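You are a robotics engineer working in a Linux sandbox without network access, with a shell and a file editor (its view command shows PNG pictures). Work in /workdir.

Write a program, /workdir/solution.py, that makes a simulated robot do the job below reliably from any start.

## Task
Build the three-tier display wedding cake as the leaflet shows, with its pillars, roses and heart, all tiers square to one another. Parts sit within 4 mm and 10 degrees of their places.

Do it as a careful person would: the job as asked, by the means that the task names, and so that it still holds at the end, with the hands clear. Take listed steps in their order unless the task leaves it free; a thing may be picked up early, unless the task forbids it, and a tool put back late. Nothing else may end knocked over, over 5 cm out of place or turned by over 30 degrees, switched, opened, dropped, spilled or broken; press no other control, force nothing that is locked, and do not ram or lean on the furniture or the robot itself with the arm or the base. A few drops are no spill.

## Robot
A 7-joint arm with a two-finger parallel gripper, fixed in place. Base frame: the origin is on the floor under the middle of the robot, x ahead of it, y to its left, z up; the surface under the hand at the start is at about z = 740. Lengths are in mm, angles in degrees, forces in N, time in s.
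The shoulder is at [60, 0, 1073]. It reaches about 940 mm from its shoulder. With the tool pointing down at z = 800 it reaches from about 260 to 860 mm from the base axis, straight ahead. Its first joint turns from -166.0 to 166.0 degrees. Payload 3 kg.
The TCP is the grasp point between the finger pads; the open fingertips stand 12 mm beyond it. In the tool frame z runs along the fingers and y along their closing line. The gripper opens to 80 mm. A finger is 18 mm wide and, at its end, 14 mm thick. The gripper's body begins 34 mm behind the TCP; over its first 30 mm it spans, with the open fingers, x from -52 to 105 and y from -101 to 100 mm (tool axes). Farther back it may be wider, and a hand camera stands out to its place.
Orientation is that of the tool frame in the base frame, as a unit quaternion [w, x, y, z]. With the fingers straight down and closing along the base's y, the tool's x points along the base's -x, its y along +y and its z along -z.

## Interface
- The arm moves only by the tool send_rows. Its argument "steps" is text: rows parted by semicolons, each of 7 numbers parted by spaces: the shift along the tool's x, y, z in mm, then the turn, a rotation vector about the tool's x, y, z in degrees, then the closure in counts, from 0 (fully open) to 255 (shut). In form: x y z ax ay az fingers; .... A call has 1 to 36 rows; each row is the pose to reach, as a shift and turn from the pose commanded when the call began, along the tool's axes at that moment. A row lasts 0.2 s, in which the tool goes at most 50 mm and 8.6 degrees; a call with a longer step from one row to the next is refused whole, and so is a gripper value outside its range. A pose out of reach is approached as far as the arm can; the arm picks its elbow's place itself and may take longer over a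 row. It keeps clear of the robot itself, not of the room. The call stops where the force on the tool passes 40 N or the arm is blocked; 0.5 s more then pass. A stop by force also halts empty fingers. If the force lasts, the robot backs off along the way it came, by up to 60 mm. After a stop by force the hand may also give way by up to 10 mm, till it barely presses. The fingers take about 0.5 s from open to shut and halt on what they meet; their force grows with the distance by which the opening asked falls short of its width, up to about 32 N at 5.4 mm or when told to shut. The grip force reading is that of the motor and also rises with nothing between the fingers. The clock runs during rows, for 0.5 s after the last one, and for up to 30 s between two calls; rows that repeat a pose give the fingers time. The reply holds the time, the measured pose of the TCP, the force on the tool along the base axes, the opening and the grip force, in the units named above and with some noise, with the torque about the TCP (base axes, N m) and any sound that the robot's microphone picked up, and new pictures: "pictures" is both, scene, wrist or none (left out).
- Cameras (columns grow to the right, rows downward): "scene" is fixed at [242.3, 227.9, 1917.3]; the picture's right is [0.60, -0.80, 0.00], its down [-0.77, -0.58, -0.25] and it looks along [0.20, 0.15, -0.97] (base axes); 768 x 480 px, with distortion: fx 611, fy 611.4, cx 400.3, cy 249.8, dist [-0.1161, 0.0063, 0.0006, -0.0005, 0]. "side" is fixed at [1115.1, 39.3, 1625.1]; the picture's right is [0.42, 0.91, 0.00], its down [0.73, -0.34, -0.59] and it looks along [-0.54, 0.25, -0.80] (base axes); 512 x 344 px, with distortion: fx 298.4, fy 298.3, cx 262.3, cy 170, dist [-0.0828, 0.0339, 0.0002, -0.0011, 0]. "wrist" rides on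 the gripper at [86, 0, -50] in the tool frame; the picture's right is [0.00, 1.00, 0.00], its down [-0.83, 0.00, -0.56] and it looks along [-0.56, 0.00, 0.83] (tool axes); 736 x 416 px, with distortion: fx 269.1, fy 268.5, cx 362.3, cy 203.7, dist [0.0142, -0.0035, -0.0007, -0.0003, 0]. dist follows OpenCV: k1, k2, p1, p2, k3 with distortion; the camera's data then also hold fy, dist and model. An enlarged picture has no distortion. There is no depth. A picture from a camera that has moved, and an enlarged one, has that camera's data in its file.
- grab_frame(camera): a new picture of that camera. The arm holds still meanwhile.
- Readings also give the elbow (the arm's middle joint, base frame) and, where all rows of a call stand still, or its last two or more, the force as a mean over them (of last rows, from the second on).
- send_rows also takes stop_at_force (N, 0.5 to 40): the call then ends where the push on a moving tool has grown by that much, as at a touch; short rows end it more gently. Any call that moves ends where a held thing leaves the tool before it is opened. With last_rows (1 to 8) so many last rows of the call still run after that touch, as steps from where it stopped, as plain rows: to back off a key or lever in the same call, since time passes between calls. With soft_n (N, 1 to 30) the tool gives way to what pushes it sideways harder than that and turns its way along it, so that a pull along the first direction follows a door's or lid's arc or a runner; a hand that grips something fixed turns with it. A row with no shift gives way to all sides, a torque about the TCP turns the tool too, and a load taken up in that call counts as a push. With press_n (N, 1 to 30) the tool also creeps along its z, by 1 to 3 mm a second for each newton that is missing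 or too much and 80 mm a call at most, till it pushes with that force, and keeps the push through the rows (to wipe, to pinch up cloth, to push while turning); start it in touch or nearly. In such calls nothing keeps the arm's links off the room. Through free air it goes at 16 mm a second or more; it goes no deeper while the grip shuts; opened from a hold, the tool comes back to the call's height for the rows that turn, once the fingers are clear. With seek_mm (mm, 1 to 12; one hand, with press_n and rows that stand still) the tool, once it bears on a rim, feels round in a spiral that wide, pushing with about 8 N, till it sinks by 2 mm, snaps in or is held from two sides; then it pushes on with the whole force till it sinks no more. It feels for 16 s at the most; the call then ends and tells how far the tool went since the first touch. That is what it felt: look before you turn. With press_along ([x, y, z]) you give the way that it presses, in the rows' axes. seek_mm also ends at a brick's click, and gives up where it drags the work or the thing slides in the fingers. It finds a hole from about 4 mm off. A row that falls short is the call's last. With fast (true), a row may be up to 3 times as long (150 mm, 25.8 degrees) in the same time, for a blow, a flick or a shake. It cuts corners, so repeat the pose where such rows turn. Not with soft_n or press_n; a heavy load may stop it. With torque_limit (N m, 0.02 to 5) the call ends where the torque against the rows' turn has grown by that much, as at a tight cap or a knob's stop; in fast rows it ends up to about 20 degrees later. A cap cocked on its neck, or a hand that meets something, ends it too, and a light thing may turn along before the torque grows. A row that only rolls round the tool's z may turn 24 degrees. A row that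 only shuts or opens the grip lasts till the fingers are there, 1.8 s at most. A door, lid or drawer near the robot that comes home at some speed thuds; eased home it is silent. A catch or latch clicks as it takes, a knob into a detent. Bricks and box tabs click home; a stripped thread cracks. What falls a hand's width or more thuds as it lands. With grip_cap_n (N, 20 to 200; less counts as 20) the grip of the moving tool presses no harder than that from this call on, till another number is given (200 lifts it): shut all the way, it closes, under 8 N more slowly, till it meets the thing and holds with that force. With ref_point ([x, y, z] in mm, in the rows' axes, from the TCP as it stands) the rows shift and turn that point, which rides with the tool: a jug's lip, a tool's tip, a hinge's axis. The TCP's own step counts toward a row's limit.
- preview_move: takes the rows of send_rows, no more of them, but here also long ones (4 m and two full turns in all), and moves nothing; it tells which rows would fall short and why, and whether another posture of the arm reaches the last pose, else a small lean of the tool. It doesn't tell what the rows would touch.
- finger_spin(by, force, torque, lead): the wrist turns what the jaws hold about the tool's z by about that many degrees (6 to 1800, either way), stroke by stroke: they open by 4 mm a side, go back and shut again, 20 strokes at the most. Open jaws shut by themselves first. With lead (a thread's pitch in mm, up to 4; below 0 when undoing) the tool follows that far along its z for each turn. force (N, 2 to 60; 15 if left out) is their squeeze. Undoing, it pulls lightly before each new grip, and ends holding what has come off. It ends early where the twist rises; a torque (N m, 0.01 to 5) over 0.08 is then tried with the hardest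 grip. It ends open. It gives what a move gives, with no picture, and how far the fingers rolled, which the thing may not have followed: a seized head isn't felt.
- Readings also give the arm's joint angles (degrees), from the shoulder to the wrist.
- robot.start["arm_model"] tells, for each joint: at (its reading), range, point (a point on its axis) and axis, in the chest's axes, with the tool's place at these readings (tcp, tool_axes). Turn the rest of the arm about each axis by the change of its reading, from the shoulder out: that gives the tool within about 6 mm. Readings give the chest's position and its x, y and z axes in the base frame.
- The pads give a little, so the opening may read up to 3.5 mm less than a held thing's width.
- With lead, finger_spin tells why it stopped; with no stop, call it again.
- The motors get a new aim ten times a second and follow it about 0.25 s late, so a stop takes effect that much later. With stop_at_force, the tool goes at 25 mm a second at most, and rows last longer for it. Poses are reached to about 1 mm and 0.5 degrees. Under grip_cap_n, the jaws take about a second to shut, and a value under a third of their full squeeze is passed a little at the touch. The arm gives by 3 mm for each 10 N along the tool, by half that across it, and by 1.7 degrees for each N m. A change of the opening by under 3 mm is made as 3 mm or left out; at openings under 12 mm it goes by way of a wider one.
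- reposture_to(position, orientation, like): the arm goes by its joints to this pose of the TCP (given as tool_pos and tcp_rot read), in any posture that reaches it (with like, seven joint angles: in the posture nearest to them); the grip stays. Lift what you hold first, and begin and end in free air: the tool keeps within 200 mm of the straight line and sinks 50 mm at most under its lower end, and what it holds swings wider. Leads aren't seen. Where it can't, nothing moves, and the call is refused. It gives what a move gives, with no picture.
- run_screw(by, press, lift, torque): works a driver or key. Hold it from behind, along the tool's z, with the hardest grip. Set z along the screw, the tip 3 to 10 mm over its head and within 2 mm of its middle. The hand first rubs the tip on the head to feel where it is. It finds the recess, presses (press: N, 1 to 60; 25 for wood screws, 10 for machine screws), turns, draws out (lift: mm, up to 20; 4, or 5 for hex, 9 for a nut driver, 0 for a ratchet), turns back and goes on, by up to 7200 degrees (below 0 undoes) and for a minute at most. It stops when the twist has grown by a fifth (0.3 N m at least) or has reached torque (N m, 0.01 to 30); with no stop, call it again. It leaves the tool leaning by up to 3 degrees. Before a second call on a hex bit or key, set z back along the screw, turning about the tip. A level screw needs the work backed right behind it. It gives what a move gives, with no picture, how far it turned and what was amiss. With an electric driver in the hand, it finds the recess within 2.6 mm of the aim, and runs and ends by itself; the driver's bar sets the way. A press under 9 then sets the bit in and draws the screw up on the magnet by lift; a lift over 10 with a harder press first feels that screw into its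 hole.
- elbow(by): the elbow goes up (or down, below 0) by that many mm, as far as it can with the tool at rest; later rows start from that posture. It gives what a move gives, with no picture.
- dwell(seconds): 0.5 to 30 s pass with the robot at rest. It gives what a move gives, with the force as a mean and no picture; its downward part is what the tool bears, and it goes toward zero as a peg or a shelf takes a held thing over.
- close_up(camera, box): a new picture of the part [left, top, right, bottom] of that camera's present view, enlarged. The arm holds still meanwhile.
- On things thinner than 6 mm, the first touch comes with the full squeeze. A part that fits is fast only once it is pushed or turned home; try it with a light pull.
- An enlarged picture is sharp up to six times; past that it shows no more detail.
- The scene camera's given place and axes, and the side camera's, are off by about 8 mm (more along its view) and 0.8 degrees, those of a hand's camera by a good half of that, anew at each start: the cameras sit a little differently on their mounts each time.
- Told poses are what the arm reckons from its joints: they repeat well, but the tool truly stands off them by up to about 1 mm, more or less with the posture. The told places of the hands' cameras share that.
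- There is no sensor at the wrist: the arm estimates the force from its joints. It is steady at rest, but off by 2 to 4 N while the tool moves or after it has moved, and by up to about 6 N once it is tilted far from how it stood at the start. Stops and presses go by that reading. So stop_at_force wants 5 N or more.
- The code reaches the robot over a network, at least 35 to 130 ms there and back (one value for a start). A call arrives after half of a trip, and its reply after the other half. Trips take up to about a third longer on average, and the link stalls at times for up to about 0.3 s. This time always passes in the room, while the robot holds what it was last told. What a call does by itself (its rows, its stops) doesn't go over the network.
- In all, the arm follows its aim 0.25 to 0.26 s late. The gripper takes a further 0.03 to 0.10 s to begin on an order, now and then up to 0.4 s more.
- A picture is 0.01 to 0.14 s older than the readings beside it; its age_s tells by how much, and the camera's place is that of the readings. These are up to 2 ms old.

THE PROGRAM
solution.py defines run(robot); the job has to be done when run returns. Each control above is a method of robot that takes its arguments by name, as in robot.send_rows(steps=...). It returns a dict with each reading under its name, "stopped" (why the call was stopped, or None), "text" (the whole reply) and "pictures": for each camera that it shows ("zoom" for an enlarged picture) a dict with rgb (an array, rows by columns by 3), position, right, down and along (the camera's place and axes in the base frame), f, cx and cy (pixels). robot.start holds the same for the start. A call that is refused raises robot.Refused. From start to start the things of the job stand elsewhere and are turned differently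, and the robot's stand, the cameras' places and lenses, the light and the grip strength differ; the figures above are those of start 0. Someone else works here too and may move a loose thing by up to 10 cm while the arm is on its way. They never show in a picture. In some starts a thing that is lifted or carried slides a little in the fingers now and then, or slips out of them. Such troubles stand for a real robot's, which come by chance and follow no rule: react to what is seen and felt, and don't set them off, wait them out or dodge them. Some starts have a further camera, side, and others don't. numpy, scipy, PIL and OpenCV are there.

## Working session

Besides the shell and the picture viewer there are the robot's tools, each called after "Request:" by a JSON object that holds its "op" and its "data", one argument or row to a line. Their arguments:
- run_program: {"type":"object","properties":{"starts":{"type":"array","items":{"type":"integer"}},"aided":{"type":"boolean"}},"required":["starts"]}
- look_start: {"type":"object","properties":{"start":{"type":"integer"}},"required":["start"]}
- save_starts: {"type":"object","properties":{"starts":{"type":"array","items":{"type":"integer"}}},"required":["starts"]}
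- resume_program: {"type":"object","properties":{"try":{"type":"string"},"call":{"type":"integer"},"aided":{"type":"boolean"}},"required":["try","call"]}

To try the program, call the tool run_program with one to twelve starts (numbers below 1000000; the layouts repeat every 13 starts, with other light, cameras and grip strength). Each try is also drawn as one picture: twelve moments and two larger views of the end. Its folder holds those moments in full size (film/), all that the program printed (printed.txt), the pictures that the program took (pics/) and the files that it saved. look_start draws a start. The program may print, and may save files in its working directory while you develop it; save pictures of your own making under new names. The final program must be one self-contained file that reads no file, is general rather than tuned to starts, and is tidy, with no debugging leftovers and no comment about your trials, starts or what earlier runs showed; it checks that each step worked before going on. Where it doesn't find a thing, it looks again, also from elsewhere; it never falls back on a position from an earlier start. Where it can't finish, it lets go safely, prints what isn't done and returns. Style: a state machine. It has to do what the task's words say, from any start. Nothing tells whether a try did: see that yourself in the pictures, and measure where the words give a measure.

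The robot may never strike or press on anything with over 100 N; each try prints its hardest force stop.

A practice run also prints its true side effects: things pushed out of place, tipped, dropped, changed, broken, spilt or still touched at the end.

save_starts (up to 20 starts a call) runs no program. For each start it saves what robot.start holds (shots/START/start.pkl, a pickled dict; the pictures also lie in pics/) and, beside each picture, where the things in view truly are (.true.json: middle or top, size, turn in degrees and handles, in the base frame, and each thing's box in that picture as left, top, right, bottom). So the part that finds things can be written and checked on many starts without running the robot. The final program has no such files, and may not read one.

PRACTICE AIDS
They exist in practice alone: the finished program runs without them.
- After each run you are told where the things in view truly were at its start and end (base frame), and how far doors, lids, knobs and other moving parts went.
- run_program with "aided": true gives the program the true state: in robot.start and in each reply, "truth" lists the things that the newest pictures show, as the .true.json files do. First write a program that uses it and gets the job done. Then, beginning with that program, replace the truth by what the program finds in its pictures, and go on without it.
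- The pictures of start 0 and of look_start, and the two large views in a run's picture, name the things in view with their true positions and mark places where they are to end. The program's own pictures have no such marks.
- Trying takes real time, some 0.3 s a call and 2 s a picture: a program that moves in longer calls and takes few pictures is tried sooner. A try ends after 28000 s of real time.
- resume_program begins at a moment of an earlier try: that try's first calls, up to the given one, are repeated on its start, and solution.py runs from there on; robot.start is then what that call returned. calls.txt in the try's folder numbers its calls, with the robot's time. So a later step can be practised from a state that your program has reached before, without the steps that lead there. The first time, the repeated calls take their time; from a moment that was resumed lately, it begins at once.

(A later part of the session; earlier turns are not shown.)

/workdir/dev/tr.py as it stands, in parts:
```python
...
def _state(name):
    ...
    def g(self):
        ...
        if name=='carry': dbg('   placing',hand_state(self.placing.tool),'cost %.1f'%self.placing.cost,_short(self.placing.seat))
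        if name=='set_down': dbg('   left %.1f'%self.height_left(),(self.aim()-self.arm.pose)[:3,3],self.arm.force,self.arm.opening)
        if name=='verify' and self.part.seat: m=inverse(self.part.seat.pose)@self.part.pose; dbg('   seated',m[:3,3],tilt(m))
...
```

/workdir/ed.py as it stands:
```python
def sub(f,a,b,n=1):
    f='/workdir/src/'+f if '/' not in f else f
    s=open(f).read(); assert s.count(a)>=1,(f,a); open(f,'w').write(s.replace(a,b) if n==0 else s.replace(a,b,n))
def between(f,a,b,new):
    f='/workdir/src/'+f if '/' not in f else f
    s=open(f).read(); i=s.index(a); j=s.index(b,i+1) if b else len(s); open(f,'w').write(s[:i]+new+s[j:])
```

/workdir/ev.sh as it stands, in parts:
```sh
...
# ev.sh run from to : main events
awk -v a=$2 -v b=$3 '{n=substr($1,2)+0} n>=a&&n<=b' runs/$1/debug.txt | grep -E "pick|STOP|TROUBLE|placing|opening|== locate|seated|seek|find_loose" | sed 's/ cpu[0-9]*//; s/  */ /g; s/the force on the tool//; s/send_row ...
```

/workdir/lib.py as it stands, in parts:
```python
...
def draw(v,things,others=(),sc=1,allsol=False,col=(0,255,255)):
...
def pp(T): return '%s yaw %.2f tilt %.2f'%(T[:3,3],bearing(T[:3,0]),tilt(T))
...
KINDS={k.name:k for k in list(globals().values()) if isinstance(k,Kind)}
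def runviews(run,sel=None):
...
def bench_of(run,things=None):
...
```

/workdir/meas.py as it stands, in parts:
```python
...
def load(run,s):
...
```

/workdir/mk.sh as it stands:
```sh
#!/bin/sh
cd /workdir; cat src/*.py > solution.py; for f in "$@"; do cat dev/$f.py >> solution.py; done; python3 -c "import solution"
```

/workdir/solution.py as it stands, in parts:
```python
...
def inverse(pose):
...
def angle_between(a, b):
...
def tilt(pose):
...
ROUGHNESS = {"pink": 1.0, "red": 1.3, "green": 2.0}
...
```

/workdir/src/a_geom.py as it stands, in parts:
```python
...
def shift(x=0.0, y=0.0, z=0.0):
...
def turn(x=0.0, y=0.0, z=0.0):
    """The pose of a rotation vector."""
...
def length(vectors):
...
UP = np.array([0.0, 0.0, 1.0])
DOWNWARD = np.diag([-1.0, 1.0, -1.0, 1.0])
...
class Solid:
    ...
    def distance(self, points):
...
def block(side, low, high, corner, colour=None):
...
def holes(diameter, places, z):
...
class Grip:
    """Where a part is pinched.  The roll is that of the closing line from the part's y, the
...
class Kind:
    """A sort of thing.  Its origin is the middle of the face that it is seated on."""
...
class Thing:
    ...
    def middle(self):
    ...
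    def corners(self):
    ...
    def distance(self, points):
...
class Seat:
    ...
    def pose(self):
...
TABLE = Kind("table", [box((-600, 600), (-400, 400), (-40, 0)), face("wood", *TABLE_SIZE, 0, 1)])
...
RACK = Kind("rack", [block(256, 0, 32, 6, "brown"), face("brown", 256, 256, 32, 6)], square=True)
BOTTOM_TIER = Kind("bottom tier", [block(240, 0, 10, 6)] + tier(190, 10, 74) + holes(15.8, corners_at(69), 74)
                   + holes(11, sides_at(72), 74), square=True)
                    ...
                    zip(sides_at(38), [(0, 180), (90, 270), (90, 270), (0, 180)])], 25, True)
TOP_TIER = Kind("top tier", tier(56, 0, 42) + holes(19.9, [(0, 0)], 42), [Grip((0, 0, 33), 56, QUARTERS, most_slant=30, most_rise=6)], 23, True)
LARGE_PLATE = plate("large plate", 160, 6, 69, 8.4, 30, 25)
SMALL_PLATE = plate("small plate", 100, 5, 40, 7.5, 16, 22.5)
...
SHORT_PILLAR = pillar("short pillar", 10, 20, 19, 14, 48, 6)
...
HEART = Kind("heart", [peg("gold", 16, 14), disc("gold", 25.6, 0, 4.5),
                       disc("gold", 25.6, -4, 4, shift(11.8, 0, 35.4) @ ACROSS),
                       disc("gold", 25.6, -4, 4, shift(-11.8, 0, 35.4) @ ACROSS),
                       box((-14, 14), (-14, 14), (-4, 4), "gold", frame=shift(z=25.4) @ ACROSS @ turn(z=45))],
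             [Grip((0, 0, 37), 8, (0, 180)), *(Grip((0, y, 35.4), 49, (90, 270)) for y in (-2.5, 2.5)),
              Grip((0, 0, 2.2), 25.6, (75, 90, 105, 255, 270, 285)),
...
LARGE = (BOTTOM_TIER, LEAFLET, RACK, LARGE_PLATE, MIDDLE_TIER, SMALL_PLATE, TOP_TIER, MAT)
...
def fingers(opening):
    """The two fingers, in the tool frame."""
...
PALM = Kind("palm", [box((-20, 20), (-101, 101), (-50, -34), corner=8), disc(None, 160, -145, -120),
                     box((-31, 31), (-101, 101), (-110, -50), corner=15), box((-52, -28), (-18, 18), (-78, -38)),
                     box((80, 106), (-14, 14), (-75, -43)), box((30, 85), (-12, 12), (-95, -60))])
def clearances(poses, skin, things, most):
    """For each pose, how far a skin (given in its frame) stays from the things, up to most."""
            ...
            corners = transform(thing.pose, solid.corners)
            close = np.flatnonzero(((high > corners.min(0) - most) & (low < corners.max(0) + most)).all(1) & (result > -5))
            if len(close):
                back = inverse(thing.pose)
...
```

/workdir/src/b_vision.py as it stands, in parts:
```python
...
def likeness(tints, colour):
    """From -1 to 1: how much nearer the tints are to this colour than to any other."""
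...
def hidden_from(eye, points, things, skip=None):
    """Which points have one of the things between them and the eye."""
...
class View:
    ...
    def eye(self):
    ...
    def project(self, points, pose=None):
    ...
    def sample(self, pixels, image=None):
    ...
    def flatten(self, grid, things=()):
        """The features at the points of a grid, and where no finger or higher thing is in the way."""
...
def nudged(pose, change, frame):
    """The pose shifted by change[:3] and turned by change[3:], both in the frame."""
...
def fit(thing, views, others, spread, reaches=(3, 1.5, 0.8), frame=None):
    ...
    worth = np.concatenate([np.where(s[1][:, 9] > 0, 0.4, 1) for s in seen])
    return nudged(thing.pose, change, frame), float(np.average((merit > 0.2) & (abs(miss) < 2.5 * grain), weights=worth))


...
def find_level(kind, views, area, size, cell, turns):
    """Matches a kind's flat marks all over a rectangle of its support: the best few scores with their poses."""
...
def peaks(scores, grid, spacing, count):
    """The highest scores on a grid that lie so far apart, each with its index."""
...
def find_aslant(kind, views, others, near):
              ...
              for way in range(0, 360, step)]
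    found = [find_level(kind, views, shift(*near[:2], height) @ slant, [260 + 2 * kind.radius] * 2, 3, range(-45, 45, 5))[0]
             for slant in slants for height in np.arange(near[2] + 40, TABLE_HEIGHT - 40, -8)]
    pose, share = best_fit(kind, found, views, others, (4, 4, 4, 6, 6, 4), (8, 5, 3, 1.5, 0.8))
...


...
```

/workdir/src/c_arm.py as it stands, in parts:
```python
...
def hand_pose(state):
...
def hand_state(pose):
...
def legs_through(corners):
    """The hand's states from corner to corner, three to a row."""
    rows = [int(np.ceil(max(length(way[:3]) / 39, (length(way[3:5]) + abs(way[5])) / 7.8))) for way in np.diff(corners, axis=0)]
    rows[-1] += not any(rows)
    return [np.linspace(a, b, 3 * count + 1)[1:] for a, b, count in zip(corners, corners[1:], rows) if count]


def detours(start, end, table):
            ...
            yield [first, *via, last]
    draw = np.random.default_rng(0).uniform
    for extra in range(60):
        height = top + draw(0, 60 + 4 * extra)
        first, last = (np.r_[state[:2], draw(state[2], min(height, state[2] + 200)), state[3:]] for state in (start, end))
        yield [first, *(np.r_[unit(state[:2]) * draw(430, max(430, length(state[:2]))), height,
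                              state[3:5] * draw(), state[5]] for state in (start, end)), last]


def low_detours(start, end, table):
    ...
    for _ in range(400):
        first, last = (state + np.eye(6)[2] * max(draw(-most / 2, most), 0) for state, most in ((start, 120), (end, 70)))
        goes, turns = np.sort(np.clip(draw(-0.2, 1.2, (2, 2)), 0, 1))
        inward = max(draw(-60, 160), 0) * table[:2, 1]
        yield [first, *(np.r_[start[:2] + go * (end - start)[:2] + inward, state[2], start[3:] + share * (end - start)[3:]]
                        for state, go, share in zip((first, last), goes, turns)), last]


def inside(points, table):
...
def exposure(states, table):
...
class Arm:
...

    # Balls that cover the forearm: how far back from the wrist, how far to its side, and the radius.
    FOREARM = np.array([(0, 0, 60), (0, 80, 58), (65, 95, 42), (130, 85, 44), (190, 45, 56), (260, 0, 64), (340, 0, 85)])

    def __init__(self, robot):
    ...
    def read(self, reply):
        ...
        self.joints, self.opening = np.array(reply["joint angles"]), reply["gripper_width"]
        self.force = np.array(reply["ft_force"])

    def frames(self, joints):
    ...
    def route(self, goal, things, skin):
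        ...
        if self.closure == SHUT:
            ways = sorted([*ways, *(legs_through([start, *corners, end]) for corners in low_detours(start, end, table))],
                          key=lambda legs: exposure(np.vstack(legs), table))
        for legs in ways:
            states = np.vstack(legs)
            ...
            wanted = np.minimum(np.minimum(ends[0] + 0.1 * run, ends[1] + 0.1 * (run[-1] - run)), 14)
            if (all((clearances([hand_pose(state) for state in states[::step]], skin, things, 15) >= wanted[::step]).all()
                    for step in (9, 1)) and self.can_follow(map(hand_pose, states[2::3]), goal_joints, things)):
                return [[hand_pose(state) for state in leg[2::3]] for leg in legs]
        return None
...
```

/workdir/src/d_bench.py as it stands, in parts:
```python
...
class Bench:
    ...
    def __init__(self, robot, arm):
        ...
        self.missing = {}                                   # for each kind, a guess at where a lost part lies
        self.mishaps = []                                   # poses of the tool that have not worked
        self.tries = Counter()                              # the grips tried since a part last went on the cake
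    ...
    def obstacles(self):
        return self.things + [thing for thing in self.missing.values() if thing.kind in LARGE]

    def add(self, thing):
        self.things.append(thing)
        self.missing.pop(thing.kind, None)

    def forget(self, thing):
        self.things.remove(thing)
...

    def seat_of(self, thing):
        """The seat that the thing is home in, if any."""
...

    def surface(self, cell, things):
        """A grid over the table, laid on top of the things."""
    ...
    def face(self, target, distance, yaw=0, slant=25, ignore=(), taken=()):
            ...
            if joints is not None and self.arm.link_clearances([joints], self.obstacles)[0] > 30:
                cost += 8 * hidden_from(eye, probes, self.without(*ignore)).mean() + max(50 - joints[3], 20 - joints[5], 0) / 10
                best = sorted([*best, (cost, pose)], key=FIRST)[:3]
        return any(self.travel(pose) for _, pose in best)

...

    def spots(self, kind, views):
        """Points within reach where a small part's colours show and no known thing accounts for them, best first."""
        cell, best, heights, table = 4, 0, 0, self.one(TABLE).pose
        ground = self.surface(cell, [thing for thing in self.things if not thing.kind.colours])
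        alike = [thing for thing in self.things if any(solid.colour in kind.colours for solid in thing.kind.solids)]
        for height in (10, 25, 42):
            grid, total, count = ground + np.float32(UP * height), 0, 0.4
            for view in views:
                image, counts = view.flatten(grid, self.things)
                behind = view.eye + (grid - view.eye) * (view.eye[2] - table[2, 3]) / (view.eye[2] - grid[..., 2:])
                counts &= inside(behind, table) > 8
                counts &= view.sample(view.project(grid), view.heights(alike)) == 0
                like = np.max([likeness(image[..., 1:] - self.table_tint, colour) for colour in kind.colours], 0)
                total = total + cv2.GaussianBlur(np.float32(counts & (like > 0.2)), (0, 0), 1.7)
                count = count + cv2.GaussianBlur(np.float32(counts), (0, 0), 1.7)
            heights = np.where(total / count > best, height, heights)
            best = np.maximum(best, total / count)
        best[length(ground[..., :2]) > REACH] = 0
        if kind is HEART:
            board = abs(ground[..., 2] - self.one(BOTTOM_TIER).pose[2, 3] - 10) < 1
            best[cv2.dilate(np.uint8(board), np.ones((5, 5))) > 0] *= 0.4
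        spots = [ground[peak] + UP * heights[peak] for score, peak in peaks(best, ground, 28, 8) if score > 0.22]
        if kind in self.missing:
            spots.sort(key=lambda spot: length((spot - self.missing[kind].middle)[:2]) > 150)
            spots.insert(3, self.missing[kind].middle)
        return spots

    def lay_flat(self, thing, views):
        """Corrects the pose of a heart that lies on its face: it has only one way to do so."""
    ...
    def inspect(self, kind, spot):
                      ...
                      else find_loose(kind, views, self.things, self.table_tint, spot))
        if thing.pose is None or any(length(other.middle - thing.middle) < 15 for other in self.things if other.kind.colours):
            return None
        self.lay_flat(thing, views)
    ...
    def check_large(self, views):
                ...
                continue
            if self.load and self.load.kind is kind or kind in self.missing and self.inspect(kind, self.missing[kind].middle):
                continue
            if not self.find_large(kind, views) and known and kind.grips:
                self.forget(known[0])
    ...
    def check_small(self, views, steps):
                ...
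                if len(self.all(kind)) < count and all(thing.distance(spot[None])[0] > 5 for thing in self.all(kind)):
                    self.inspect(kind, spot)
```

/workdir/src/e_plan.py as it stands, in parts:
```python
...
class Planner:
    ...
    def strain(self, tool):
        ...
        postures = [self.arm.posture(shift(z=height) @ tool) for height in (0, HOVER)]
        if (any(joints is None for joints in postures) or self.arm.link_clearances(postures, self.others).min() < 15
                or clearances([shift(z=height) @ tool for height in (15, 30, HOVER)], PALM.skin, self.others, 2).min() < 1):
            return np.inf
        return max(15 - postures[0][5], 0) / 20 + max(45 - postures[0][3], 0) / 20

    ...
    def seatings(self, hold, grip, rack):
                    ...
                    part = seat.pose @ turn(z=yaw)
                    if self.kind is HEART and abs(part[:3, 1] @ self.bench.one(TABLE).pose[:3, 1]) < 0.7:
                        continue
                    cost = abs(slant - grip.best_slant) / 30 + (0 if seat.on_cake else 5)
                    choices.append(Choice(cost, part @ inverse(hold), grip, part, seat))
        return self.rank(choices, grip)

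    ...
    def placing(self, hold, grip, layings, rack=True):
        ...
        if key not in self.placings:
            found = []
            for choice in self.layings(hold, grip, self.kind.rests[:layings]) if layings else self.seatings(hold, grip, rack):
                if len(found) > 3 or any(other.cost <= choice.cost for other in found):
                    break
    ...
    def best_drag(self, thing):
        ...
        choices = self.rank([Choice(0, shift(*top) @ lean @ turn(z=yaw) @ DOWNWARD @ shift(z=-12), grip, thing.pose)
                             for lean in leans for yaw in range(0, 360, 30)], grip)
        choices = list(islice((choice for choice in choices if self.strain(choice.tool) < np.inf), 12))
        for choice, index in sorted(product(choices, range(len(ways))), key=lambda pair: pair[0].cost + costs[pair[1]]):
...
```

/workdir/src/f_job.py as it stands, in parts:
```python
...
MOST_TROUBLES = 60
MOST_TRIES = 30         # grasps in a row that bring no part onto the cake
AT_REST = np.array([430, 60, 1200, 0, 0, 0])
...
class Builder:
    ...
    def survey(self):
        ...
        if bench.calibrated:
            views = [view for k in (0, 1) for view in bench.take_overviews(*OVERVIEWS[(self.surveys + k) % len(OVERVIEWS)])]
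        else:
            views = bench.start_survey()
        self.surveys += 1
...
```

View /workdir/v/m.png

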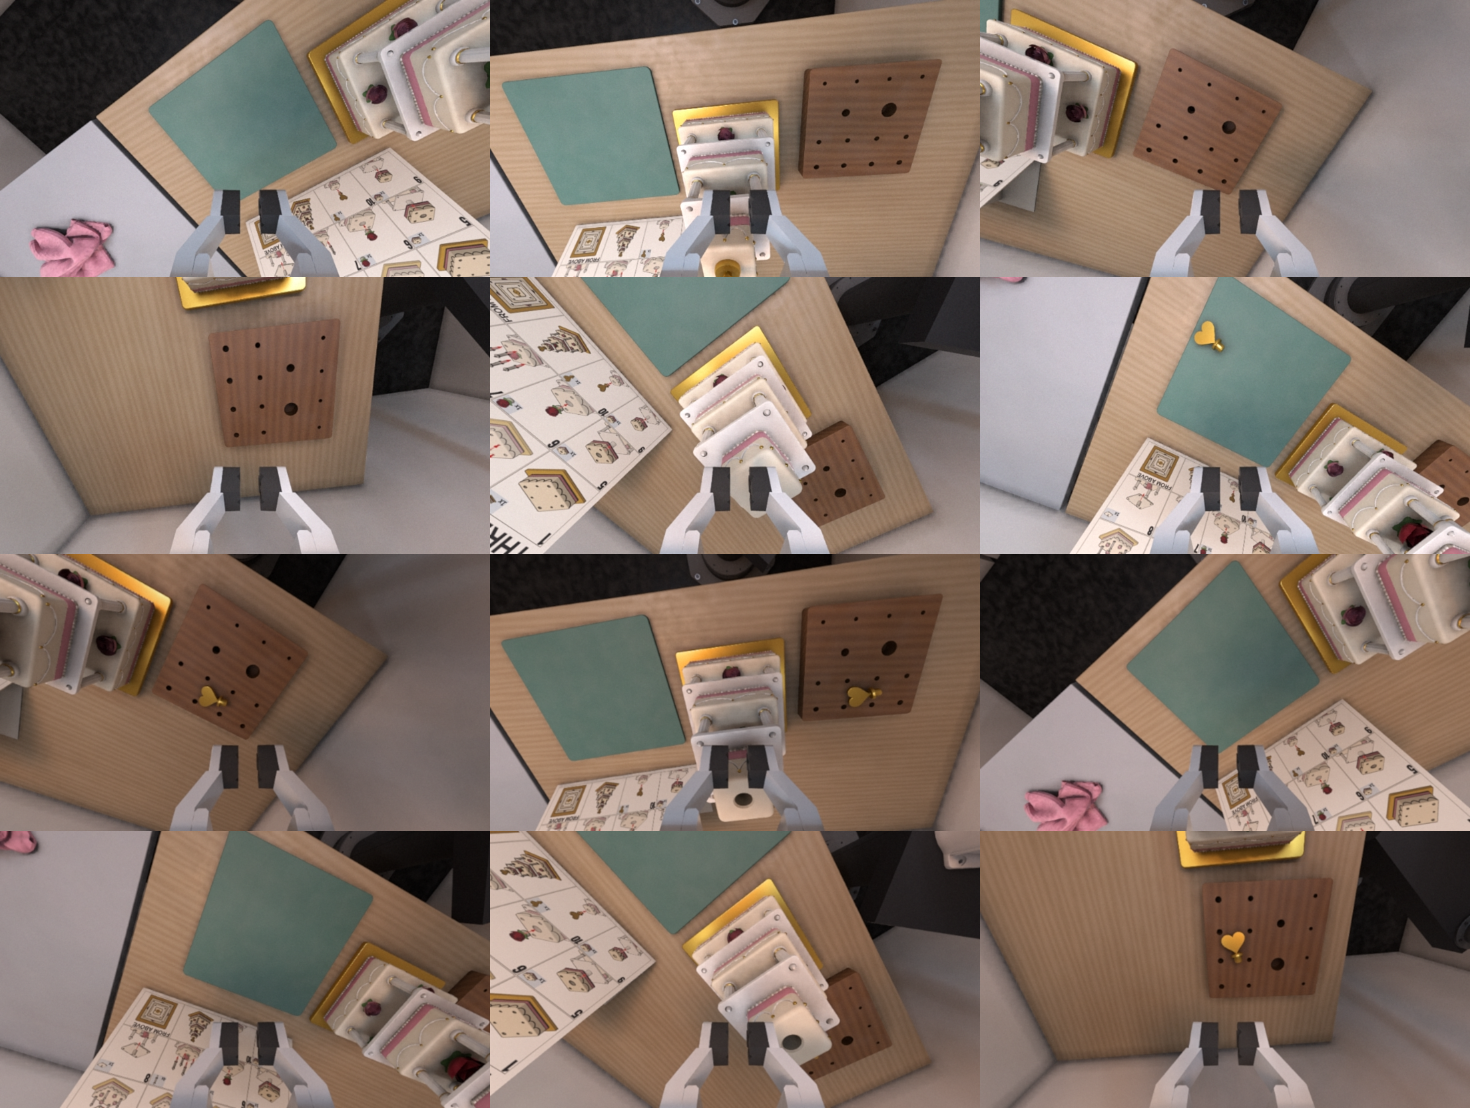

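```bash
cd /workdir && python3 - <<'EOF'
from ed import *
sub('d_bench.py','''        return self.things + [thing for thing in self.missing.values() if thing.kind in LARGE]
''','''        return [*self.things, *self.missing.values()]
''')
sub('d_bench.py','''        self.missing.pop(thing.kind, None)
''','''        self.missing.pop(thing.kind, None)
        self.searched.clear()
''')
sub('d_bench.py','''        self.mishaps = []  ''','''        self.searched = []                                  # spots looked at in vain since the last find
        self.mishaps = []  ''')
between('d_bench.py','    def spots(self','    def lay_flat','''    def spots(self, kind, views):
        """Points within reach where a small part's colours show and no known thing accounts for them, best first."""
        cell, best, heights, table = 4, 0, 0, self.one(TABLE).pose
        ground = self.surface(cell, [thing for thing in self.things if not thing.kind.colours])
        alike = [thing for thing in self.things if any(solid.colour in kind.colours for solid in thing.kind.solids)]
        board = [Thing(BOARD, self.one(BOTTOM_TIER).pose)] * (kind is HEART)
        for height in (10, 25, 42):
            grid, total, count = ground + np.float32(UP * height), 0, 0.4
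            for view in views:
                (image, counts), pixels = view.flatten(grid, self.things), view.project(grid)
                behind = view.eye + (grid - view.eye) * (view.eye[2] - table[2, 3]) / (view.eye[2] - grid[..., 2:])
                counts &= (inside(behind, table) > 8) & (view.sample(pixels, view.heights(alike)) == 0)
                like = np.max([likeness(image[..., 1:] - self.table_tint, colour) for colour in kind.colours], 0)
                worth = np.where(view.sample(pixels, view.heights(board)) > 0, 0.35, 1)
                total = total + cv2.GaussianBlur(worth * counts * (like > 0.2), (0, 0), 1.7)
                count = count + cv2.GaussianBlur(np.float32(counts), (0, 0), 1.7)
            score = total / count * (1 - height / 250)
            best, heights = np.maximum(best, score), np.where(score > best, height, heights)
        best[(best < 0.2) | (length(ground[..., :2]) > REACH)] = 0
        guesses = [self.missing[kind].middle] if kind in self.missing else []
        for spot, reach, weight in [(spot, 150, 1.7) for spot in guesses] + [(spot, 25, 0.5) for spot in self.searched]:
            best[length(ground[..., :2] - spot[:2]) < reach] *= weight
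        spots = [ground[peak] + UP * heights[peak] for score, peak in peaks(best, ground, 28, 8) if score > 0]
        return spots[:2] + guesses + spots[2:]

''')
sub('d_bench.py','''                    self.inspect(kind, spot)''','''                    self.searched.append(spot)
                    self.inspect(kind, spot)''')
sub('a_geom.py','''BOTTOM_TIER = Kind("bottom tier", [block(240, 0, 10, 6)] + tier''','''BOARD = Kind("board", [block(240, 0, 10, 6)])
BOTTOM_TIER = Kind("bottom tier", BOARD.solids + tier''')
sub('f_job.py','MOST_TRIES = 30 ','MOST_TRIES = 60 ')
EOF
cat > t5.py <<'EOF'
from lib import *
import re
for run,name in (('030_start12','heart'),('030_start5','heart'),('030_start1','short pillar'),('030_start11','short pillar')):
    L=open(f'runs/{run}/debug.txt').read().split('\n')
    l=[l for l in L if 'DROP '+name in l][0]; v0=int(re.search(r' v(\d+)',l)[1]); P=np.array(l[l.rfind('[')+1:-1].split(),float)
    vs,L=runviews(run,set(range(v0,v0+9))); b=bench_of(run); k=KINDS[name]
    true=[t.middle.round() for t in b.all(k) if not t.seat]
    b.things=[t for t in b.things if t.kind is not k or t.seat]; b.missing[k]=Thing(k,shift(*P[:2],800))
    print(run,true,np.array(b.spots(k,vs)).round().astype(int).tolist())
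b=bench_of('030_start1'); t=[t for t in b.all(SHORT_PILLAR) if not t.seat][0]
print(pp(t.pose),t.pose[:3,2],[ (o.kind.name,round(o.distance(t.corners).min(),1)) for o in b.without(t) if o.distance(t.corners).min()<60])
p=Planner(b,t); c=t.corners; top=c[c[:,2]>c[:,2].max()-.5].mean(0); print(top)
ways=np.array([turn(z=yaw)[:3, 0] for yaw in range(0, 360, 20)])
leans=[np.eye(4), *(turn(*way * lean) for way in ways[::2] for lean in (15, 30))]
T=np.array([shift(*top)@lean@turn(z=yaw)@DOWNWARD@shift(z=-12) for lean in leans for yaw in range(0,360,15)])
for o in (11,0):
    a=clearances(T,fingers(o).skin,p.others,9); c=clearances(T,PALM.skin,p.others,14); i=np.argsort(-np.minimum(a,c))[:4]
    print([(hand_state(T[j])[3:].round().tolist(),round(a[j],1),round(c[j],1),p.strain(T[j])) for j in i])
EOF
python3 t5.py; awk '/DROP small plate/{f=1} f' runs/030_start7/debug.txt | sed 's/ cpu[0-9]*//; s/  */ /g; s/\(\.[0-9]\)[0-9]*/\1/g; s/\[v[0-9].*\] ->/->/' | grep -E "find_aslant|pick|TROUBLE|fit small|STOP" | cut -c1-150 | head -22
```

```text
030_start12 [] [[508, 402, 1039], [666, 396, 762], [522, 408, 817], [440, 335, 762], [465, 309, 762], [517, 552, 762], [414, 360, 762], [455, 496, 762], [643, 373, 762]]
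030_start5 [] [[243, 539, 782], [220, 556, 782], [339, 401, 817], [243, 511, 797], [413, 477, 760], [288, 358, 760], [308, 378, 760], [334, 403, 760], [342, 253, 760]]
030_start1 [array([372., 382., 750.])] [[366, 465, 797], [316, 516, 814], [481, 369, 818], [271, 562, 814], [731, -96, 763], [706, -71, 778], [476, 382, 943], [697, -124, 763], [776, 446, 750]]
030_start11 [array([594., 651., 750.])] [[364, 544, 814], [435, 450, 943], [459, 496, 818], [426, 532, 750], [322, 592, 814], [276, 643, 814], [452, 428, 975], [412, 507, 792], [401, 450, 893]]
[358.02 369.8  749.58] yaw 121.56 tilt 89.55 [0.73 0.68 0.01] [('table', np.float64(0.1)), ('bottom tier', np.float64(2.1)), ('rack', np.float64(29.2))]
[381.09 390.65 759.23]
[([-8.0, -13.0, -60.0], np.float64(9.0), np.float64(6.0), inf), ([-8.0, -13.0, -75.0], np.float64(9.0), np.float64(5.6), inf), ([-14.0, -5.0, -60.0], np.float64(9.0), np.float64(5.4), inf), ([-14.0, -5.0, -45.0], np.float64(9.0), np.float64(4.1), inf)]
[([-8.0, -13.0, -60.0], np.float64(9.0), np.float64(6.0), inf), ([-8.0, -13.0, -75.0], np.float64(9.0), np.float64(5.6), inf), ([-14.0, -5.0, -60.0], np.float64(9.0), np.float64(5.4), inf), ([-14.0, -5.0, -45.0], np.float64(9.0), np.float64(4.1), inf)]
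[705 v201] TROUBLE Trouble('the arm was stopped on its way')
[728 v210] find_aslant small plate, -> [640.6 249.4 771.7] yaw 23.6 tilt 26.3
[737 v213] fit small plate [v210, v211, v212] share 0.4 d [-0.0 -0.5 -0.3] [0.3 0.2 0.0]
[737 v213] pick [636.6 256.8 789.3 -18.5 -9.5 113.3] cost 0.9 grip (0, 0, 20)
[740 v214] fit small plate [v213] share 0.4 d [ 0.4 -0.2 0.8] [-0.5 0.6 -0.6]
[747 v214] TROUBLE Trouble('the small plate is not in the fingers')
[770 v223] fit small plate [v220, v221, v222] share 0.4 d [-0.1 0.0 -1.3] [ 0.6 -0.2 0.6]
[770 v223] TROUBLE Trouble('the small plate is no longer where it was')
[791 v232] find_aslant small plate, -> [640.6 248.5 770.8] yaw 23.5 tilt 25.5
[797 v235] fit small plate [v232, v233, v234] share 0.4 d [0.2 0.1 0.1 ] [0.0 0.0 0.2]
[797 v235] pick [637.0 256.4 789.0 -14.9 -5.0 -52.0] cost 1.0 grip (0, 0, 20)
[800 v236] fit small plate [v235] share 0.4 d [-1.4 1.8 0.4] [-2.1 -0.4 -0.3]
[803 v236] TROUBLE Trouble('the small plate is not in the fingers')
[828 v245] fit small plate [v242, v243, v244] share 0.4 d [ 1. -0.7 -0.2 ] [ 0.7 0.4 -0.1]
[828 v245] pick [636.6 257.6 789.2 -1.2 -1.2 -66.7] cost 2.4 grip (0, 0, 20)
[831 v246] fit small plate [v245] share 0.5 d [-0.7 1.0 0.2] [-0.9 0.0 -0.2]
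[836 v246] TROUBLE Trouble('the small plate is not in the fingers')
[859 v255] fit small plate [v252, v253, v254] share 0.4 d [ 0.7 -1.1 0. ] [ 0.8 -0. 0.2]
[859 v255] pick [678.1 237.8 810.7 0. 0. 30. ] cost 0.0 grip (0, 0, 0)
[862 v256] fit small plate [v255] share 0.4 d [ 0.4 -1.1 0.2] [0.6 0.0 0.3 ]
[873 v259] fit small plate [v256, v257, v258] share 0.5 d [-1.7 4.7 13.5] [16.7 1.4 -0.3]
[873 v259] fit small plate [v256, v257, v258] share 0.5 d [ 1. -7.8 2.3] [15.3 1.4 -0.5]
```

```bash
cd /workdir && cat > t5.py <<'EOF'
from lib import *
b=bench_of('030_start1'); t=[t for t in b.all(SHORT_PILLAR) if not t.seat][0]
p=Planner(b,t); c=t.corners; top=c[c[:,2]>c[:,2].max()-.5].mean(0); print(top)
ways=np.array([turn(z=yaw)[:3, 0] for yaw in range(0, 360, 20)])
leans=[np.eye(4), *(turn(*way * lean) for way in ways[::2] for lean in (15, 30,45))]
T=np.array([shift(*top)@lean@turn(z=yaw)@DOWNWARD@shift(z=-12) for lean in leans for yaw in range(0,360,15)])
a=clearances(T,fingers(11).skin,p.others,9); c=clearances(T,PALM.skin,p.others,14); i=np.argsort(-np.minimum(a,c))[:12]
for j in i:
    tool=T[j]; po=[b.arm.posture(shift(z=h)@tool) for h in (0,HOVER)]
    print(hand_state(tool)[3:].round(),round(a[j],1),round(c[j],1), None if any(j is None for j in po) else b.arm.link_clearances(po,p.others).round(), clearances([shift(z=h)@tool for h in (15,30,HOVER)],PALM.skin,p.others,9).round(),[(o.kind.name) for o in p.others if clearances([shift(z=h)@tool for h in (15,30,HOVER)],PALM.skin,[o],9).min()<1])
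print(b.one(RACK).pose[:3,3],b.one(BOTTOM_TIER).pose[:3,3],[(t.kind.name,t.middle.round()) for t in b.all(HEART)])
EOF
python3 t5.py
```

```text
[381.09 390.65 759.23]
[ -8. -13. -60.] 9.0 6.0 None [9. 9. 9.] []
[ -8. -13. -75.] 9.0 5.6 None [6. 3. 4.] []
[-14.  -5. -60.] 9.0 5.4 None [9. 9. 9.] []
[-14.  -5. -45.] 9.0 4.1 None [9. 9. 9.] []
[-15. -26. 165.] 4.0 3.1 [ 62. 100.] [-0.  5.  9.] ['large plate']
[-14.  -5. -15.] 9.0 1.3 [47. 83.] [ 2. -1.  6.] ['long pillar', 'large plate']
[-28. -10. 105.] 5.2 0.3 [ 78. 113.] [-1.  3.  9.] ['long pillar', 'large plate']
[ -8. -13. -45.] 9.0 -0.2 None [1. 2. 9.] ['heart']
[-15. -26. 150.] 9.0 -1.6 [ 62. 100.] [-2.  2.  6.] ['large plate']
[-28. -10. 120.] 9.0 -1.6 [ 78. 113.] [-3. -1.  3.] ['large plate', 'middle tier']
[ -8. -13. -15.] 9.0 -1.8 [42. 80.] [8. 8. 7.] []
[-15. -26. 135.] 9.0 -1.9 [ 62. 100.] [-3. -1.  4.] ['large plate']
[269.31 516.49 740.  ] [489.72 312.46 740.  ] [('heart', array([279., 461., 788.]))]
```

```bash
cd /workdir && python3 - <<'EOF'
from ed import *
sub('e_plan.py','for way in ways[::2] for lean in (15, 30))]','for way in ways for lean in (10, 20, 30))]')
sub('e_plan.py','for lean in leans for yaw in range(0, 360, 30)], grip)','for lean in leans for yaw in range(0, 360, 10)], grip)')
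sub('e_plan.py','if self.strain(choice.tool) < np.inf), 12))','if self.strain(choice.tool) < np.inf), 30))')
EOF
cat > t5.py <<'EOF'
from lib import *
for run,name in (('026_start15','large rose'),('030_start1','short pillar'),('030_start11','short pillar')):
    b=bench_of(run)
    for t in b.all(KINDS[name]):
        if t.seat: continue
        t0=time.time(); p=Planner(b,t); d=p.best_drag(t); print(name,time.time()-t0, d and (hand_state(d.tool).round(),d.drag))
EOF
python3 t5.py;  awk '/DROP large rose/{f=1} f' runs/030_start6/debug.txt | sed 's/ cpu[0-9]*//; s/  */ /g; s/\.[0-9]*//g' | grep -E "== locate" | sed 's/.*large rose //; s/ yaw.*//' | tr '\n' ' '; grep -E "<rack|<bottom" runs/030_start6/debug.txt | tail -2 | cut -c1-100
```

```text
large rose 0.9993817806243896 (array([448., 493., 804.,  -9.,  -3., -30.]), array([-15.  , -25.98,   0.  ]))
short pillar 0.3801705837249756 (array([378., 394., 771., -15., -13., -10.]), array([-28.19, -10.26,   0.  ]))
short pillar 13.086493492126465 None
[235 560 763] [233 560 763] [233 560 763] [233 560 763] [234 560 761] [233 560 761] [232 560 760] [242 567 762] [251 575 762] [260 583 762] [260 583 762 ] [260 584 762] [260 583 763] [260 583 763] [258 582 762] [260 587 761] [268 594 760] [269 594 760 ] [269 593 760] [269 593 760] [272 596 759] [274 597 758] [284 606 758] [289 614 758] [290 613 758] [290 613 758] [297 621 758] [304 628 758] [502 236 770] [574 v165 cpu145]       <bottom tier [358.71 470.04 740.05] yaw -46.9 tilt 0.0> None
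[574 v165 cpu145]       <rack [127.63 657.46 740.06] yaw -44.5 tilt 0.0> None
```

```bash
cd /workdir && python3 mkres.py 030_start12 "heart" && ./mk.sh log tr res; rm -f debug.txt
```

```text
call 744
```

Request:
{"op": "resume_program", "data": {
  "try": "030_start12",
  "call": 744
}}

```text
start 12: the program ran to its end; ended at 1551 s after 51 calls; force stops 0; side effects: none; picture: runs/031_start12/film.png
truly, at the start (base frame, mm): bottom tier middle [519.0, 408.0, 777.0], turned 45.0 degrees; small sugar rose middle [262.0, 410.0, 773.0], turned 54.0 degrees; long pillar middle [281.0, 726.0, 795.0], turned -47.0 degrees; short pillar middle [234.0, 683.0, 790.0], turned -47.0 degrees; small sugar rose middle [183.0, 549.0, 773.0], turned -47.0 degrees; long pillar middle [324.0, 679.0, 795.0], turned -47.0 degrees; short pillar middle [277.0, 636.0, 790.0], turned -47.0 degrees; small sugar rose middle [52.0, 689.0, 757.0], turned 43.0 degrees; long pillar middle [367.0, 632.0, 795.0], turned -47.0 degrees; short pillar middle [320.0, 589.0, 790.0], turned -47.0 degrees; small sugar rose middle [359.0, 448.0, 761.0], turned 48.0 degrees; long pillar middle [411.0, 585.0, 795.0], turned -47.0 degrees; short pillar middle [364.0, 542.0, 790.0], turned -47.0 degrees; large separator plate middle [805.0, 151.0, 763.0], turned -45.0 degrees; middle tier middle [568.0, 154.0, 773.0], turned -45.0 degrees; large sugar rose middle [221.0, 602.0, 779.0], turned -47.0 degrees
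truly, at the end (base frame, mm): bottom tier middle [519.0, 408.0, 777.0], turned 45.0 degrees; small sugar rose middle [468.0, 459.0, 815.0], turned 41.0 degrees; long pillar middle [520.0, 506.0, 837.0], turned -77.0 degrees; short pillar middle [518.0, 463.0, 950.0], turned -77.0 degrees; small sugar rose middle [569.0, 357.0, 815.0], turned -75.0 degrees; long pillar middle [421.0, 409.0, 837.0], turned -68.0 degrees; short pillar middle [461.0, 407.0, 950.0], turned -70.0 degrees; small sugar rose middle [468.0, 358.0, 815.0], turned 104.0 degrees; long pillar middle [518.0, 310.0, 837.0], turned -82.0 degrees; short pillar middle [518.0, 350.0, 950.0], turned -78.0 degrees; small sugar rose middle [570.0, 459.0, 815.0], turned -120.0 degrees; long pillar middle [617.0, 407.0, 837.0], turned -75.0 degrees; short pillar middle [575.0, 406.0, 950.0], turned -79.0 degrees; large separator plate middle [518.0, 408.0, 891.0], turned -45.0 degrees; middle tier middle [518.0, 407.0, 907.0], turned -45.0 degrees; large sugar rose middle [519.0, 407.0, 939.0], turned -14.0 degrees
The cake is built.
```

```bash
cd /workdir && sed 's/ cpu[0-9]*//; s/  */ /g; s/\(\.[0-9]\)[0-9]*/\1/g; s/\[v[0-9].*\] ->/->/' runs/031_start12/debug.txt | grep -E "heart|TROUBLE|==" | grep -v "^.*confirm.*False" | cut -c1-130 | head -20; python3 ends.py 031; python3 mkres.py 030_start5 "heart" && ./mk.sh log tr res; rm -f debug.txt
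```

```text
[0 v0] == recover 
[3 v0] == survey 
[25 v9] confirm , <heart [ 519.5 406.8 1028.6] yaw 44.3 tilt 0.4>, -> None
[25 v9] confirm , <heart [ 519.5 406.8 1028.6] yaw 64.3 tilt 0.4>, -> None
[25 v9] confirm , <heart [ 519.5 406.8 1028.6] yaw 84.3 tilt 0.4>, -> None
[25 v9] confirm , <heart [ 519.5 406.8 1028.6] yaw 104.3 tilt 0.4>, -> None
[25 v9] confirm , <heart [ 519.5 406.8 1028.6] yaw 124.3 tilt 0.4>, -> None
[25 v9] confirm , <heart [ 519.5 406.8 1028.6] yaw 144.3 tilt 0.4>, -> None
[25 v9] confirm , <heart [ 519.5 406.8 1028.6] yaw 164.3 tilt 0.4>, -> None
[25 v9] confirm , <heart [ 519.5 406.8 1028.6] yaw -175.7 tilt 0.4>, -> None
[25 v9] confirm , <heart [ 519.5 406.8 1028.6] yaw -155.7 tilt 0.4>, -> None
[25 v9] spots , heart, -> [[403.4 450.6 761.5], [426.2 473.1 761.5], [ 520.0 405.8 1055.0], [666.2 395.5 761.5], [519.9 554.7 761.
[32 v12] find_loose heart, -> None
[32 v12] inspect , heart, [403.4 450.6 761.5] -> None
[38 v15] find_loose heart, -> None
[38 v15] inspect , heart, [426.2 473.1 761.5] -> None
[44 v18] find_loose heart, -> [ 519.4 407.2 1028.6] yaw -45.3 tilt 0.6
[44 v18] inspect , heart, [ 520.0 405.8 1055.0] -> <heart [ 519.4 407.2 1028.6] yaw -45.3 tilt 0.6>
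[44 v18] <heart [ 519.4 407.2 1028.6] yaw -45.3 tilt 0.6> seat(top tier,(0, 0, 42))
[44 v18] == foresee 
call 710
```

View /workdir/v/m.png

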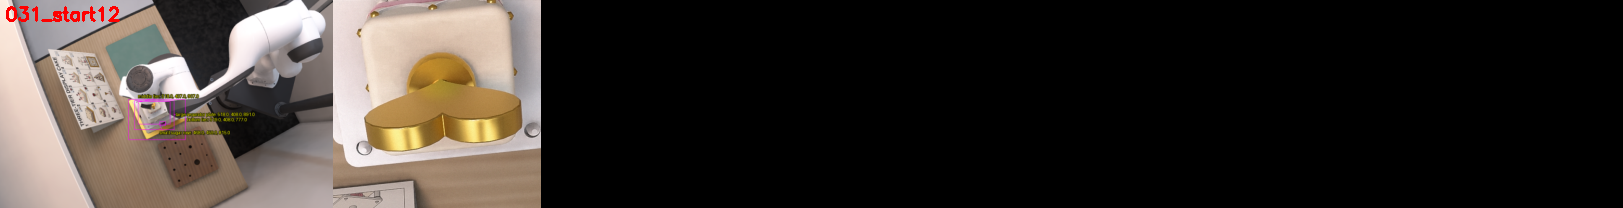

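Request:
{"op": "resume_program", "data": {
  "try": "030_start5",
  "call": 710
}}

```text
start 5: the program ran to its end; ended at 1515 s after 105 calls; force stops 0; side effects: none; picture: runs/032_start5/film.png
truly, at the start (base frame, mm): bottom tier middle [415.0, 330.0, 777.0], turned -45.0 degrees; small sugar rose middle [51.0, 509.0, 773.0], turned -48.0 degrees; long pillar middle [193.0, 638.0, 795.0], turned -48.0 degrees; short pillar middle [146.0, 595.0, 790.0], turned -48.0 degrees; small sugar rose middle [40.0, 622.0, 761.0], turned -118.0 degrees; long pillar middle [236.0, 591.0, 795.0], turned -48.0 degrees; short pillar middle [189.0, 548.0, 790.0], turned -48.0 degrees; small sugar rose middle [138.0, 414.0, 773.0], turned -48.0 degrees; long pillar middle [279.0, 544.0, 795.0], turned -48.0 degrees; short pillar middle [232.0, 500.0, 790.0], turned -48.0 degrees; small sugar rose middle [181.0, 367.0, 773.0], turned -48.0 degrees; long pillar middle [322.0, 496.0, 795.0], turned -48.0 degrees; short pillar middle [275.0, 453.0, 790.0], turned -48.0 degrees; large separator plate middle [721.0, 86.0, 763.0], turned -43.0 degrees; middle tier middle [501.0, 45.0, 773.0], turned -23.0 degrees; large sugar rose middle [133.0, 514.0, 779.0], turned -48.0 degrees
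truly, at the end (base frame, mm): bottom tier middle [415.0, 330.0, 777.0], turned -45.0 degrees; small sugar rose middle [466.0, 279.0, 815.0], turned -104.0 degrees; long pillar middle [416.0, 428.0, 837.0], turned -77.0 degrees; short pillar middle [414.0, 386.0, 950.0], turned -73.0 degrees; small sugar rose middle [365.0, 280.0, 815.0], turned 177.0 degrees; long pillar middle [415.0, 232.0, 837.0], turned -91.0 degrees; short pillar middle [416.0, 273.0, 950.0], turned -97.0 degrees; small sugar rose middle [364.0, 381.0, 815.0], turned -68.0 degrees; long pillar middle [318.0, 330.0, 837.0], turned -72.0 degrees; short pillar middle [359.0, 329.0, 950.0], turned -73.0 degrees; small sugar rose middle [466.0, 381.0, 815.0], turned -69.0 degrees; long pillar middle [513.0, 330.0, 837.0], turned -47.0 degrees; short pillar middle [472.0, 330.0, 950.0], turned -110.0 degrees; large separator plate middle [415.0, 330.0, 891.0], turned -45.0 degrees; middle tier middle [415.0, 329.0, 907.0], turned 45.0 degrees; large sugar rose middle [415.0, 329.0, 939.0], turned -17.0 degrees
The cake is built.
```

```bash
cd /workdir && python3 - <<'EOF'
from ed import *
between('d_bench.py','    def seat_of(self','    def surface','''    def well_turned(self, kind, pose, seat):
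        """Whether a part in that pose is square to its seat; the heart must also face the table's front."""
        if kind is HEART and abs(pose[:3, 1] @ self.one(TABLE).pose[:3, 1]) < 0.7:
            return False
        return not kind.square or angle_between(nearest_quarter(seat.pose, pose)[:3, 0], pose[:3, 0]) < 5

    def seat_of(self, thing):
        """The seat that the thing is home in, if any."""
        rough = any(colour in ROUGHNESS for colour in thing.kind.colours)
        for seat in [thing.seat] * bool(thing.seat) + self.free_seats(thing.kind):
            miss = inverse(seat.pose) @ thing.pose
            if length(miss[:3, 3]) < (2.6 + 0.7 * rough if seat.on_cake else 4.5) and tilt(miss) < 5 + 5 * rough:
                if not seat.on_cake or self.well_turned(thing.kind, thing.pose, seat):
                    return seat
        return None

''')
sub('e_plan.py','''                    if self.kind is HEART and abs(part[:3, 1] @ self.bench.one(TABLE).pose[:3, 1]) < 0.7:
                        continue
                    cost = abs(slant - grip.best_slant) / 30 + (0 if seat.on_cake else 5)
                    choices.append(Choice(cost, part @ inverse(hold), grip, part, seat))
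''','''                    if self.bench.well_turned(self.kind, part, seat):
                        cost = abs(slant - grip.best_slant) / 30 + (0 if seat.on_cake else 5)
                        choices.append(Choice(cost, part @ inverse(hold), grip, part, seat))
''')
EOF
./mk.sh; awk 'length>120{print FILENAME":"FNR": "length}' src/*.py; python3 -m pyflakes solution.py 2>&1 | head; python3 - <<'EOF'
import ast,re
s=open('/workdir/solution.py').read(); t=ast.parse(s)
names=[n.name for n in ast.walk(t) if isinstance(n,(ast.FunctionDef,ast.ClassDef))]
names+=[x.id for n in t.body if isinstance(n,ast.Assign) for y in n.targets for x in ast.walk(y) if isinstance(x,ast.Name)]
names+=[n.attr for n in ast.walk(t) if isinstance(n,ast.Attribute) and isinstance(n.ctx,ast.Store)]
names+=[a.name for n in t.body if isinstance(n,(ast.Import,ast.ImportFrom)) for a in n.names]
print([n for n in set(names) if len(re.findall(r'\b'+n+r'\b',s))<2]); print(len(s.split('\n')))
for f in ast.walk(t):
    if isinstance(f,ast.FunctionDef):
        st={x.id for x in ast.walk(f) if isinstance(x,ast.Name) and isinstance(x.ctx,ast.Store)}|{a.arg for a in f.args.args}
        ld={x.id for x in ast.walk(f) if isinstance(x,ast.Name) and isinstance(x.ctx,ast.Load)}
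        if st-ld-{'_','self'}: print(f.name,st-ld)
EOF
```

```text
src/a_geom.py:304: 144
src/a_geom.py:370: 123
src/b_vision.py:179: 121
src/b_vision.py:248: 124
src/c_arm.py:29: 128
src/c_arm.py:48: 122
src/c_arm.py:57: 121
src/c_arm.py:60: 123
src/c_arm.py:80: 121
src/c_arm.py:154: 121
src/c_arm.py:160: 122
src/d_bench.py:185: 128
src/d_bench.py:386: 126
src/d_bench.py:438: 126
src/e_plan.py:74: 124
src/e_plan.py:156: 126
src/f_job.py:114: 124
python3.13: No module named pyflakes
['approach', 'set_down', 'give_up', 'release', 'foresee', 'numpy', 'choose', 'review', 'recover', '__post_init__', 'finish', 'force']
1967
```

```bash
cd /workdir && python3 - <<'EOF'
from ed import *
sub('c_arm.py','''        self.force = np.array(reply["ft_force"])
''','')
sub('/workdir/dev/tr.py',',self.arm.force,',',')
sub('a_geom.py','''holes(19.9, [(0, 0)], 42), [Grip((0, 0, 33)''','''holes(19.9, [(0, 0)], 42),
                [Grip((0, 0, 33)''')
sub('a_geom.py','''            close = np.flatnonzero(((high > corners.min(0) - most) & (low < corners.max(0) + most)).all(1) & (result > -5))
''','''            overlap = (high > corners.min(0) - most) & (low < corners.max(0) + most)
            close = np.flatnonzero(overlap.all(1) & (result > -5))
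''')
sub('b_vision.py','''    return nudged(thing.pose, change, frame), float(np.average((merit > 0.2) & (abs(miss) < 2.5 * grain), weights=worth))
''','''    share = np.average((merit > 0.2) & (abs(miss) < 2.5 * grain), weights=worth)
    return nudged(thing.pose, change, frame), float(share)
''')
sub('b_vision.py','''    found = [find_level(kind, views, shift(*near[:2], height) @ slant, [260 + 2 * kind.radius] * 2, 3, range(-45, 45, 5))[0]
''','''    size = [260 + 2 * kind.radius] * 2
    found = [find_level(kind, views, shift(*near[:2], height) @ slant, size, 3, range(-45, 45, 5))[0]
''')
sub('c_arm.py','''length(way[3:5]) + abs(way[5])) / 7.8))) for way in np.diff(corners, axis=0)]''','''length(way[3:5]) + abs(way[5])) / 7.8)))
            for way in np.diff(corners, axis=0)]''')
sub('c_arm.py','''min(height, state[2] + 200)), state[3:]] for state in (start, end))''','''min(height, state[2] + 200)), state[3:]]
                       for state in (start, end))''')
sub('c_arm.py','''max(draw(-most / 2, most), 0) for state, most in ((start, 120), (end, 70)))''','''max(draw(-most / 2, most), 0)
                       for state, most in ((start, 120), (end, 70)))''')
sub('c_arm.py','''        yield [first, *(np.r_[start[:2] + go * (end - start)[:2] + inward, state[2], start[3:] + share * (end - start)[3:]]
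''','''        yield [first, *(np.r_[start[:2] + go * way[:2] + inward, state[2], start[3:] + share * way[3:]]
''')
sub('c_arm.py','''    draw = np.random.default_rng(0).uniform
    for _ in range(400):''','''    draw, way = np.random.default_rng(0).uniform, end - start
    for _ in range(400):''')
sub('c_arm.py','''(130, 85, 44), (190, 45, 56), (260, 0, 64)''','''(130, 85, 44),
                        (190, 45, 56), (260, 0, 64)''')
sub('c_arm.py','''            ways = sorted([*ways, *(legs_through([start, *corners, end]) for corners in low_detours(start, end, table))],
                          key=lambda legs: exposure(np.vstack(legs), table))
''','''            low = (legs_through([start, *corners, end]) for corners in low_detours(start, end, table))
            ways = sorted([*ways, *low], key=lambda legs: exposure(np.vstack(legs), table))
''')
sub('c_arm.py','''            if (all((clearances([hand_pose(state) for state in states[::step]], skin, things, 15) >= wanted[::step]).all()
                    for step in (9, 1)) and self.can_follow(map(hand_pose, states[2::3]), goal_joints, things)):
''','''            clear = all((clearances(list(map(hand_pose, states[::step])), skin, things, 15) >= wanted[::step]).all()
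                        for step in (9, 1))
            if clear and self.can_follow(map(hand_pose, states[2::3]), goal_joints, things):
''')
sub('d_bench.py','''                cost += 8 * hidden_from(eye, probes, self.without(*ignore)).mean() + max(50 - joints[3], 20 - joints[5], 0) / 10
''','''                cost += 8 * hidden_from(eye, probes, self.without(*ignore)).mean()
                cost += max(50 - joints[3], 20 - joints[5], 0) / 10
''')
sub('d_bench.py','''        if thing.pose is None or any(length(other.middle - thing.middle) < 15 for other in self.things if other.kind.colours):
''','''        known = [other.middle for other in self.things if other.kind.colours]
        if thing.pose is None or any(length(middle - thing.middle) < 15 for middle in known):
''')
sub('d_bench.py','''            if self.load and self.load.kind is kind or kind in self.missing and self.inspect(kind, self.missing[kind].middle):
                continue
''','''            if self.load and self.load.kind is kind:
                continue
            if kind in self.missing and self.inspect(kind, self.missing[kind].middle):
                continue
''')
sub('e_plan.py','''        if (any(joints is None for joints in postures) or self.arm.link_clearances(postures, self.others).min() < 15
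                or clearances([shift(z=height) @ tool for height in (15, 30, HOVER)], PALM.skin, self.others, 2).min() < 1):
            return np.inf
''','''        if any(joints is None for joints in postures) or self.arm.link_clearances(postures, self.others).min() < 15:
            return np.inf
        if clearances([shift(z=height) @ tool for height in (15, 30, HOVER)], PALM.skin, self.others, 2).min() < 1:
            return np.inf
''')
sub('e_plan.py','''            found = []
            for choice in self.layings(hold, grip, self.kind.rests[:layings]) if layings else self.seatings(hold, grip, rack):
''','''            found, rests = [], self.kind.rests[:layings]
            for choice in self.layings(hold, grip, rests) if layings else self.seatings(hold, grip, rack):
''')
sub('f_job.py','''            views = [view for k in (0, 1) for view in bench.take_overviews(*OVERVIEWS[(self.surveys + k) % len(OVERVIEWS)])]
''','''            views = [view for k in (0, 1)
                     for view in bench.take_overviews(*OVERVIEWS[(self.surveys + k) % len(OVERVIEWS)])]
''')
EOF
./mk.sh; awk 'length>120{print FILENAME":"FNR": "length}' src/*.py; grep -nE "print|open\(|start[0-9]|truth|trial|TODO|debug" solution.py
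```

```text
535:        trial = Thing(thing.kind, nudged(thing.pose, change, frame))
536:        outlines = [(view, view.outline(trial, others)) for view in views]
537:        seen = [(view, outline, *view.find_edges(trial.pose, outline, reach))
698:            trials = [shift(*middle) @ poses[index] @ tweak @ centred for tweak in tweaks]
699:            score = match(kind, views, others, table_tint, trials, fine)
700:            trial, offset = np.unravel_index(score.argmax(), score.shape)
701:            pose, share = fit(Thing(kind, shift(*fine[offset]) @ trials[trial]), views, others, (2, 2, 2, 6, 6, 6))
1713:                print(f"{state.name.lower()}: {trouble}")
1719:        print("Not done: " + ", ".join(undone) if undone else "The cake is built.")
```

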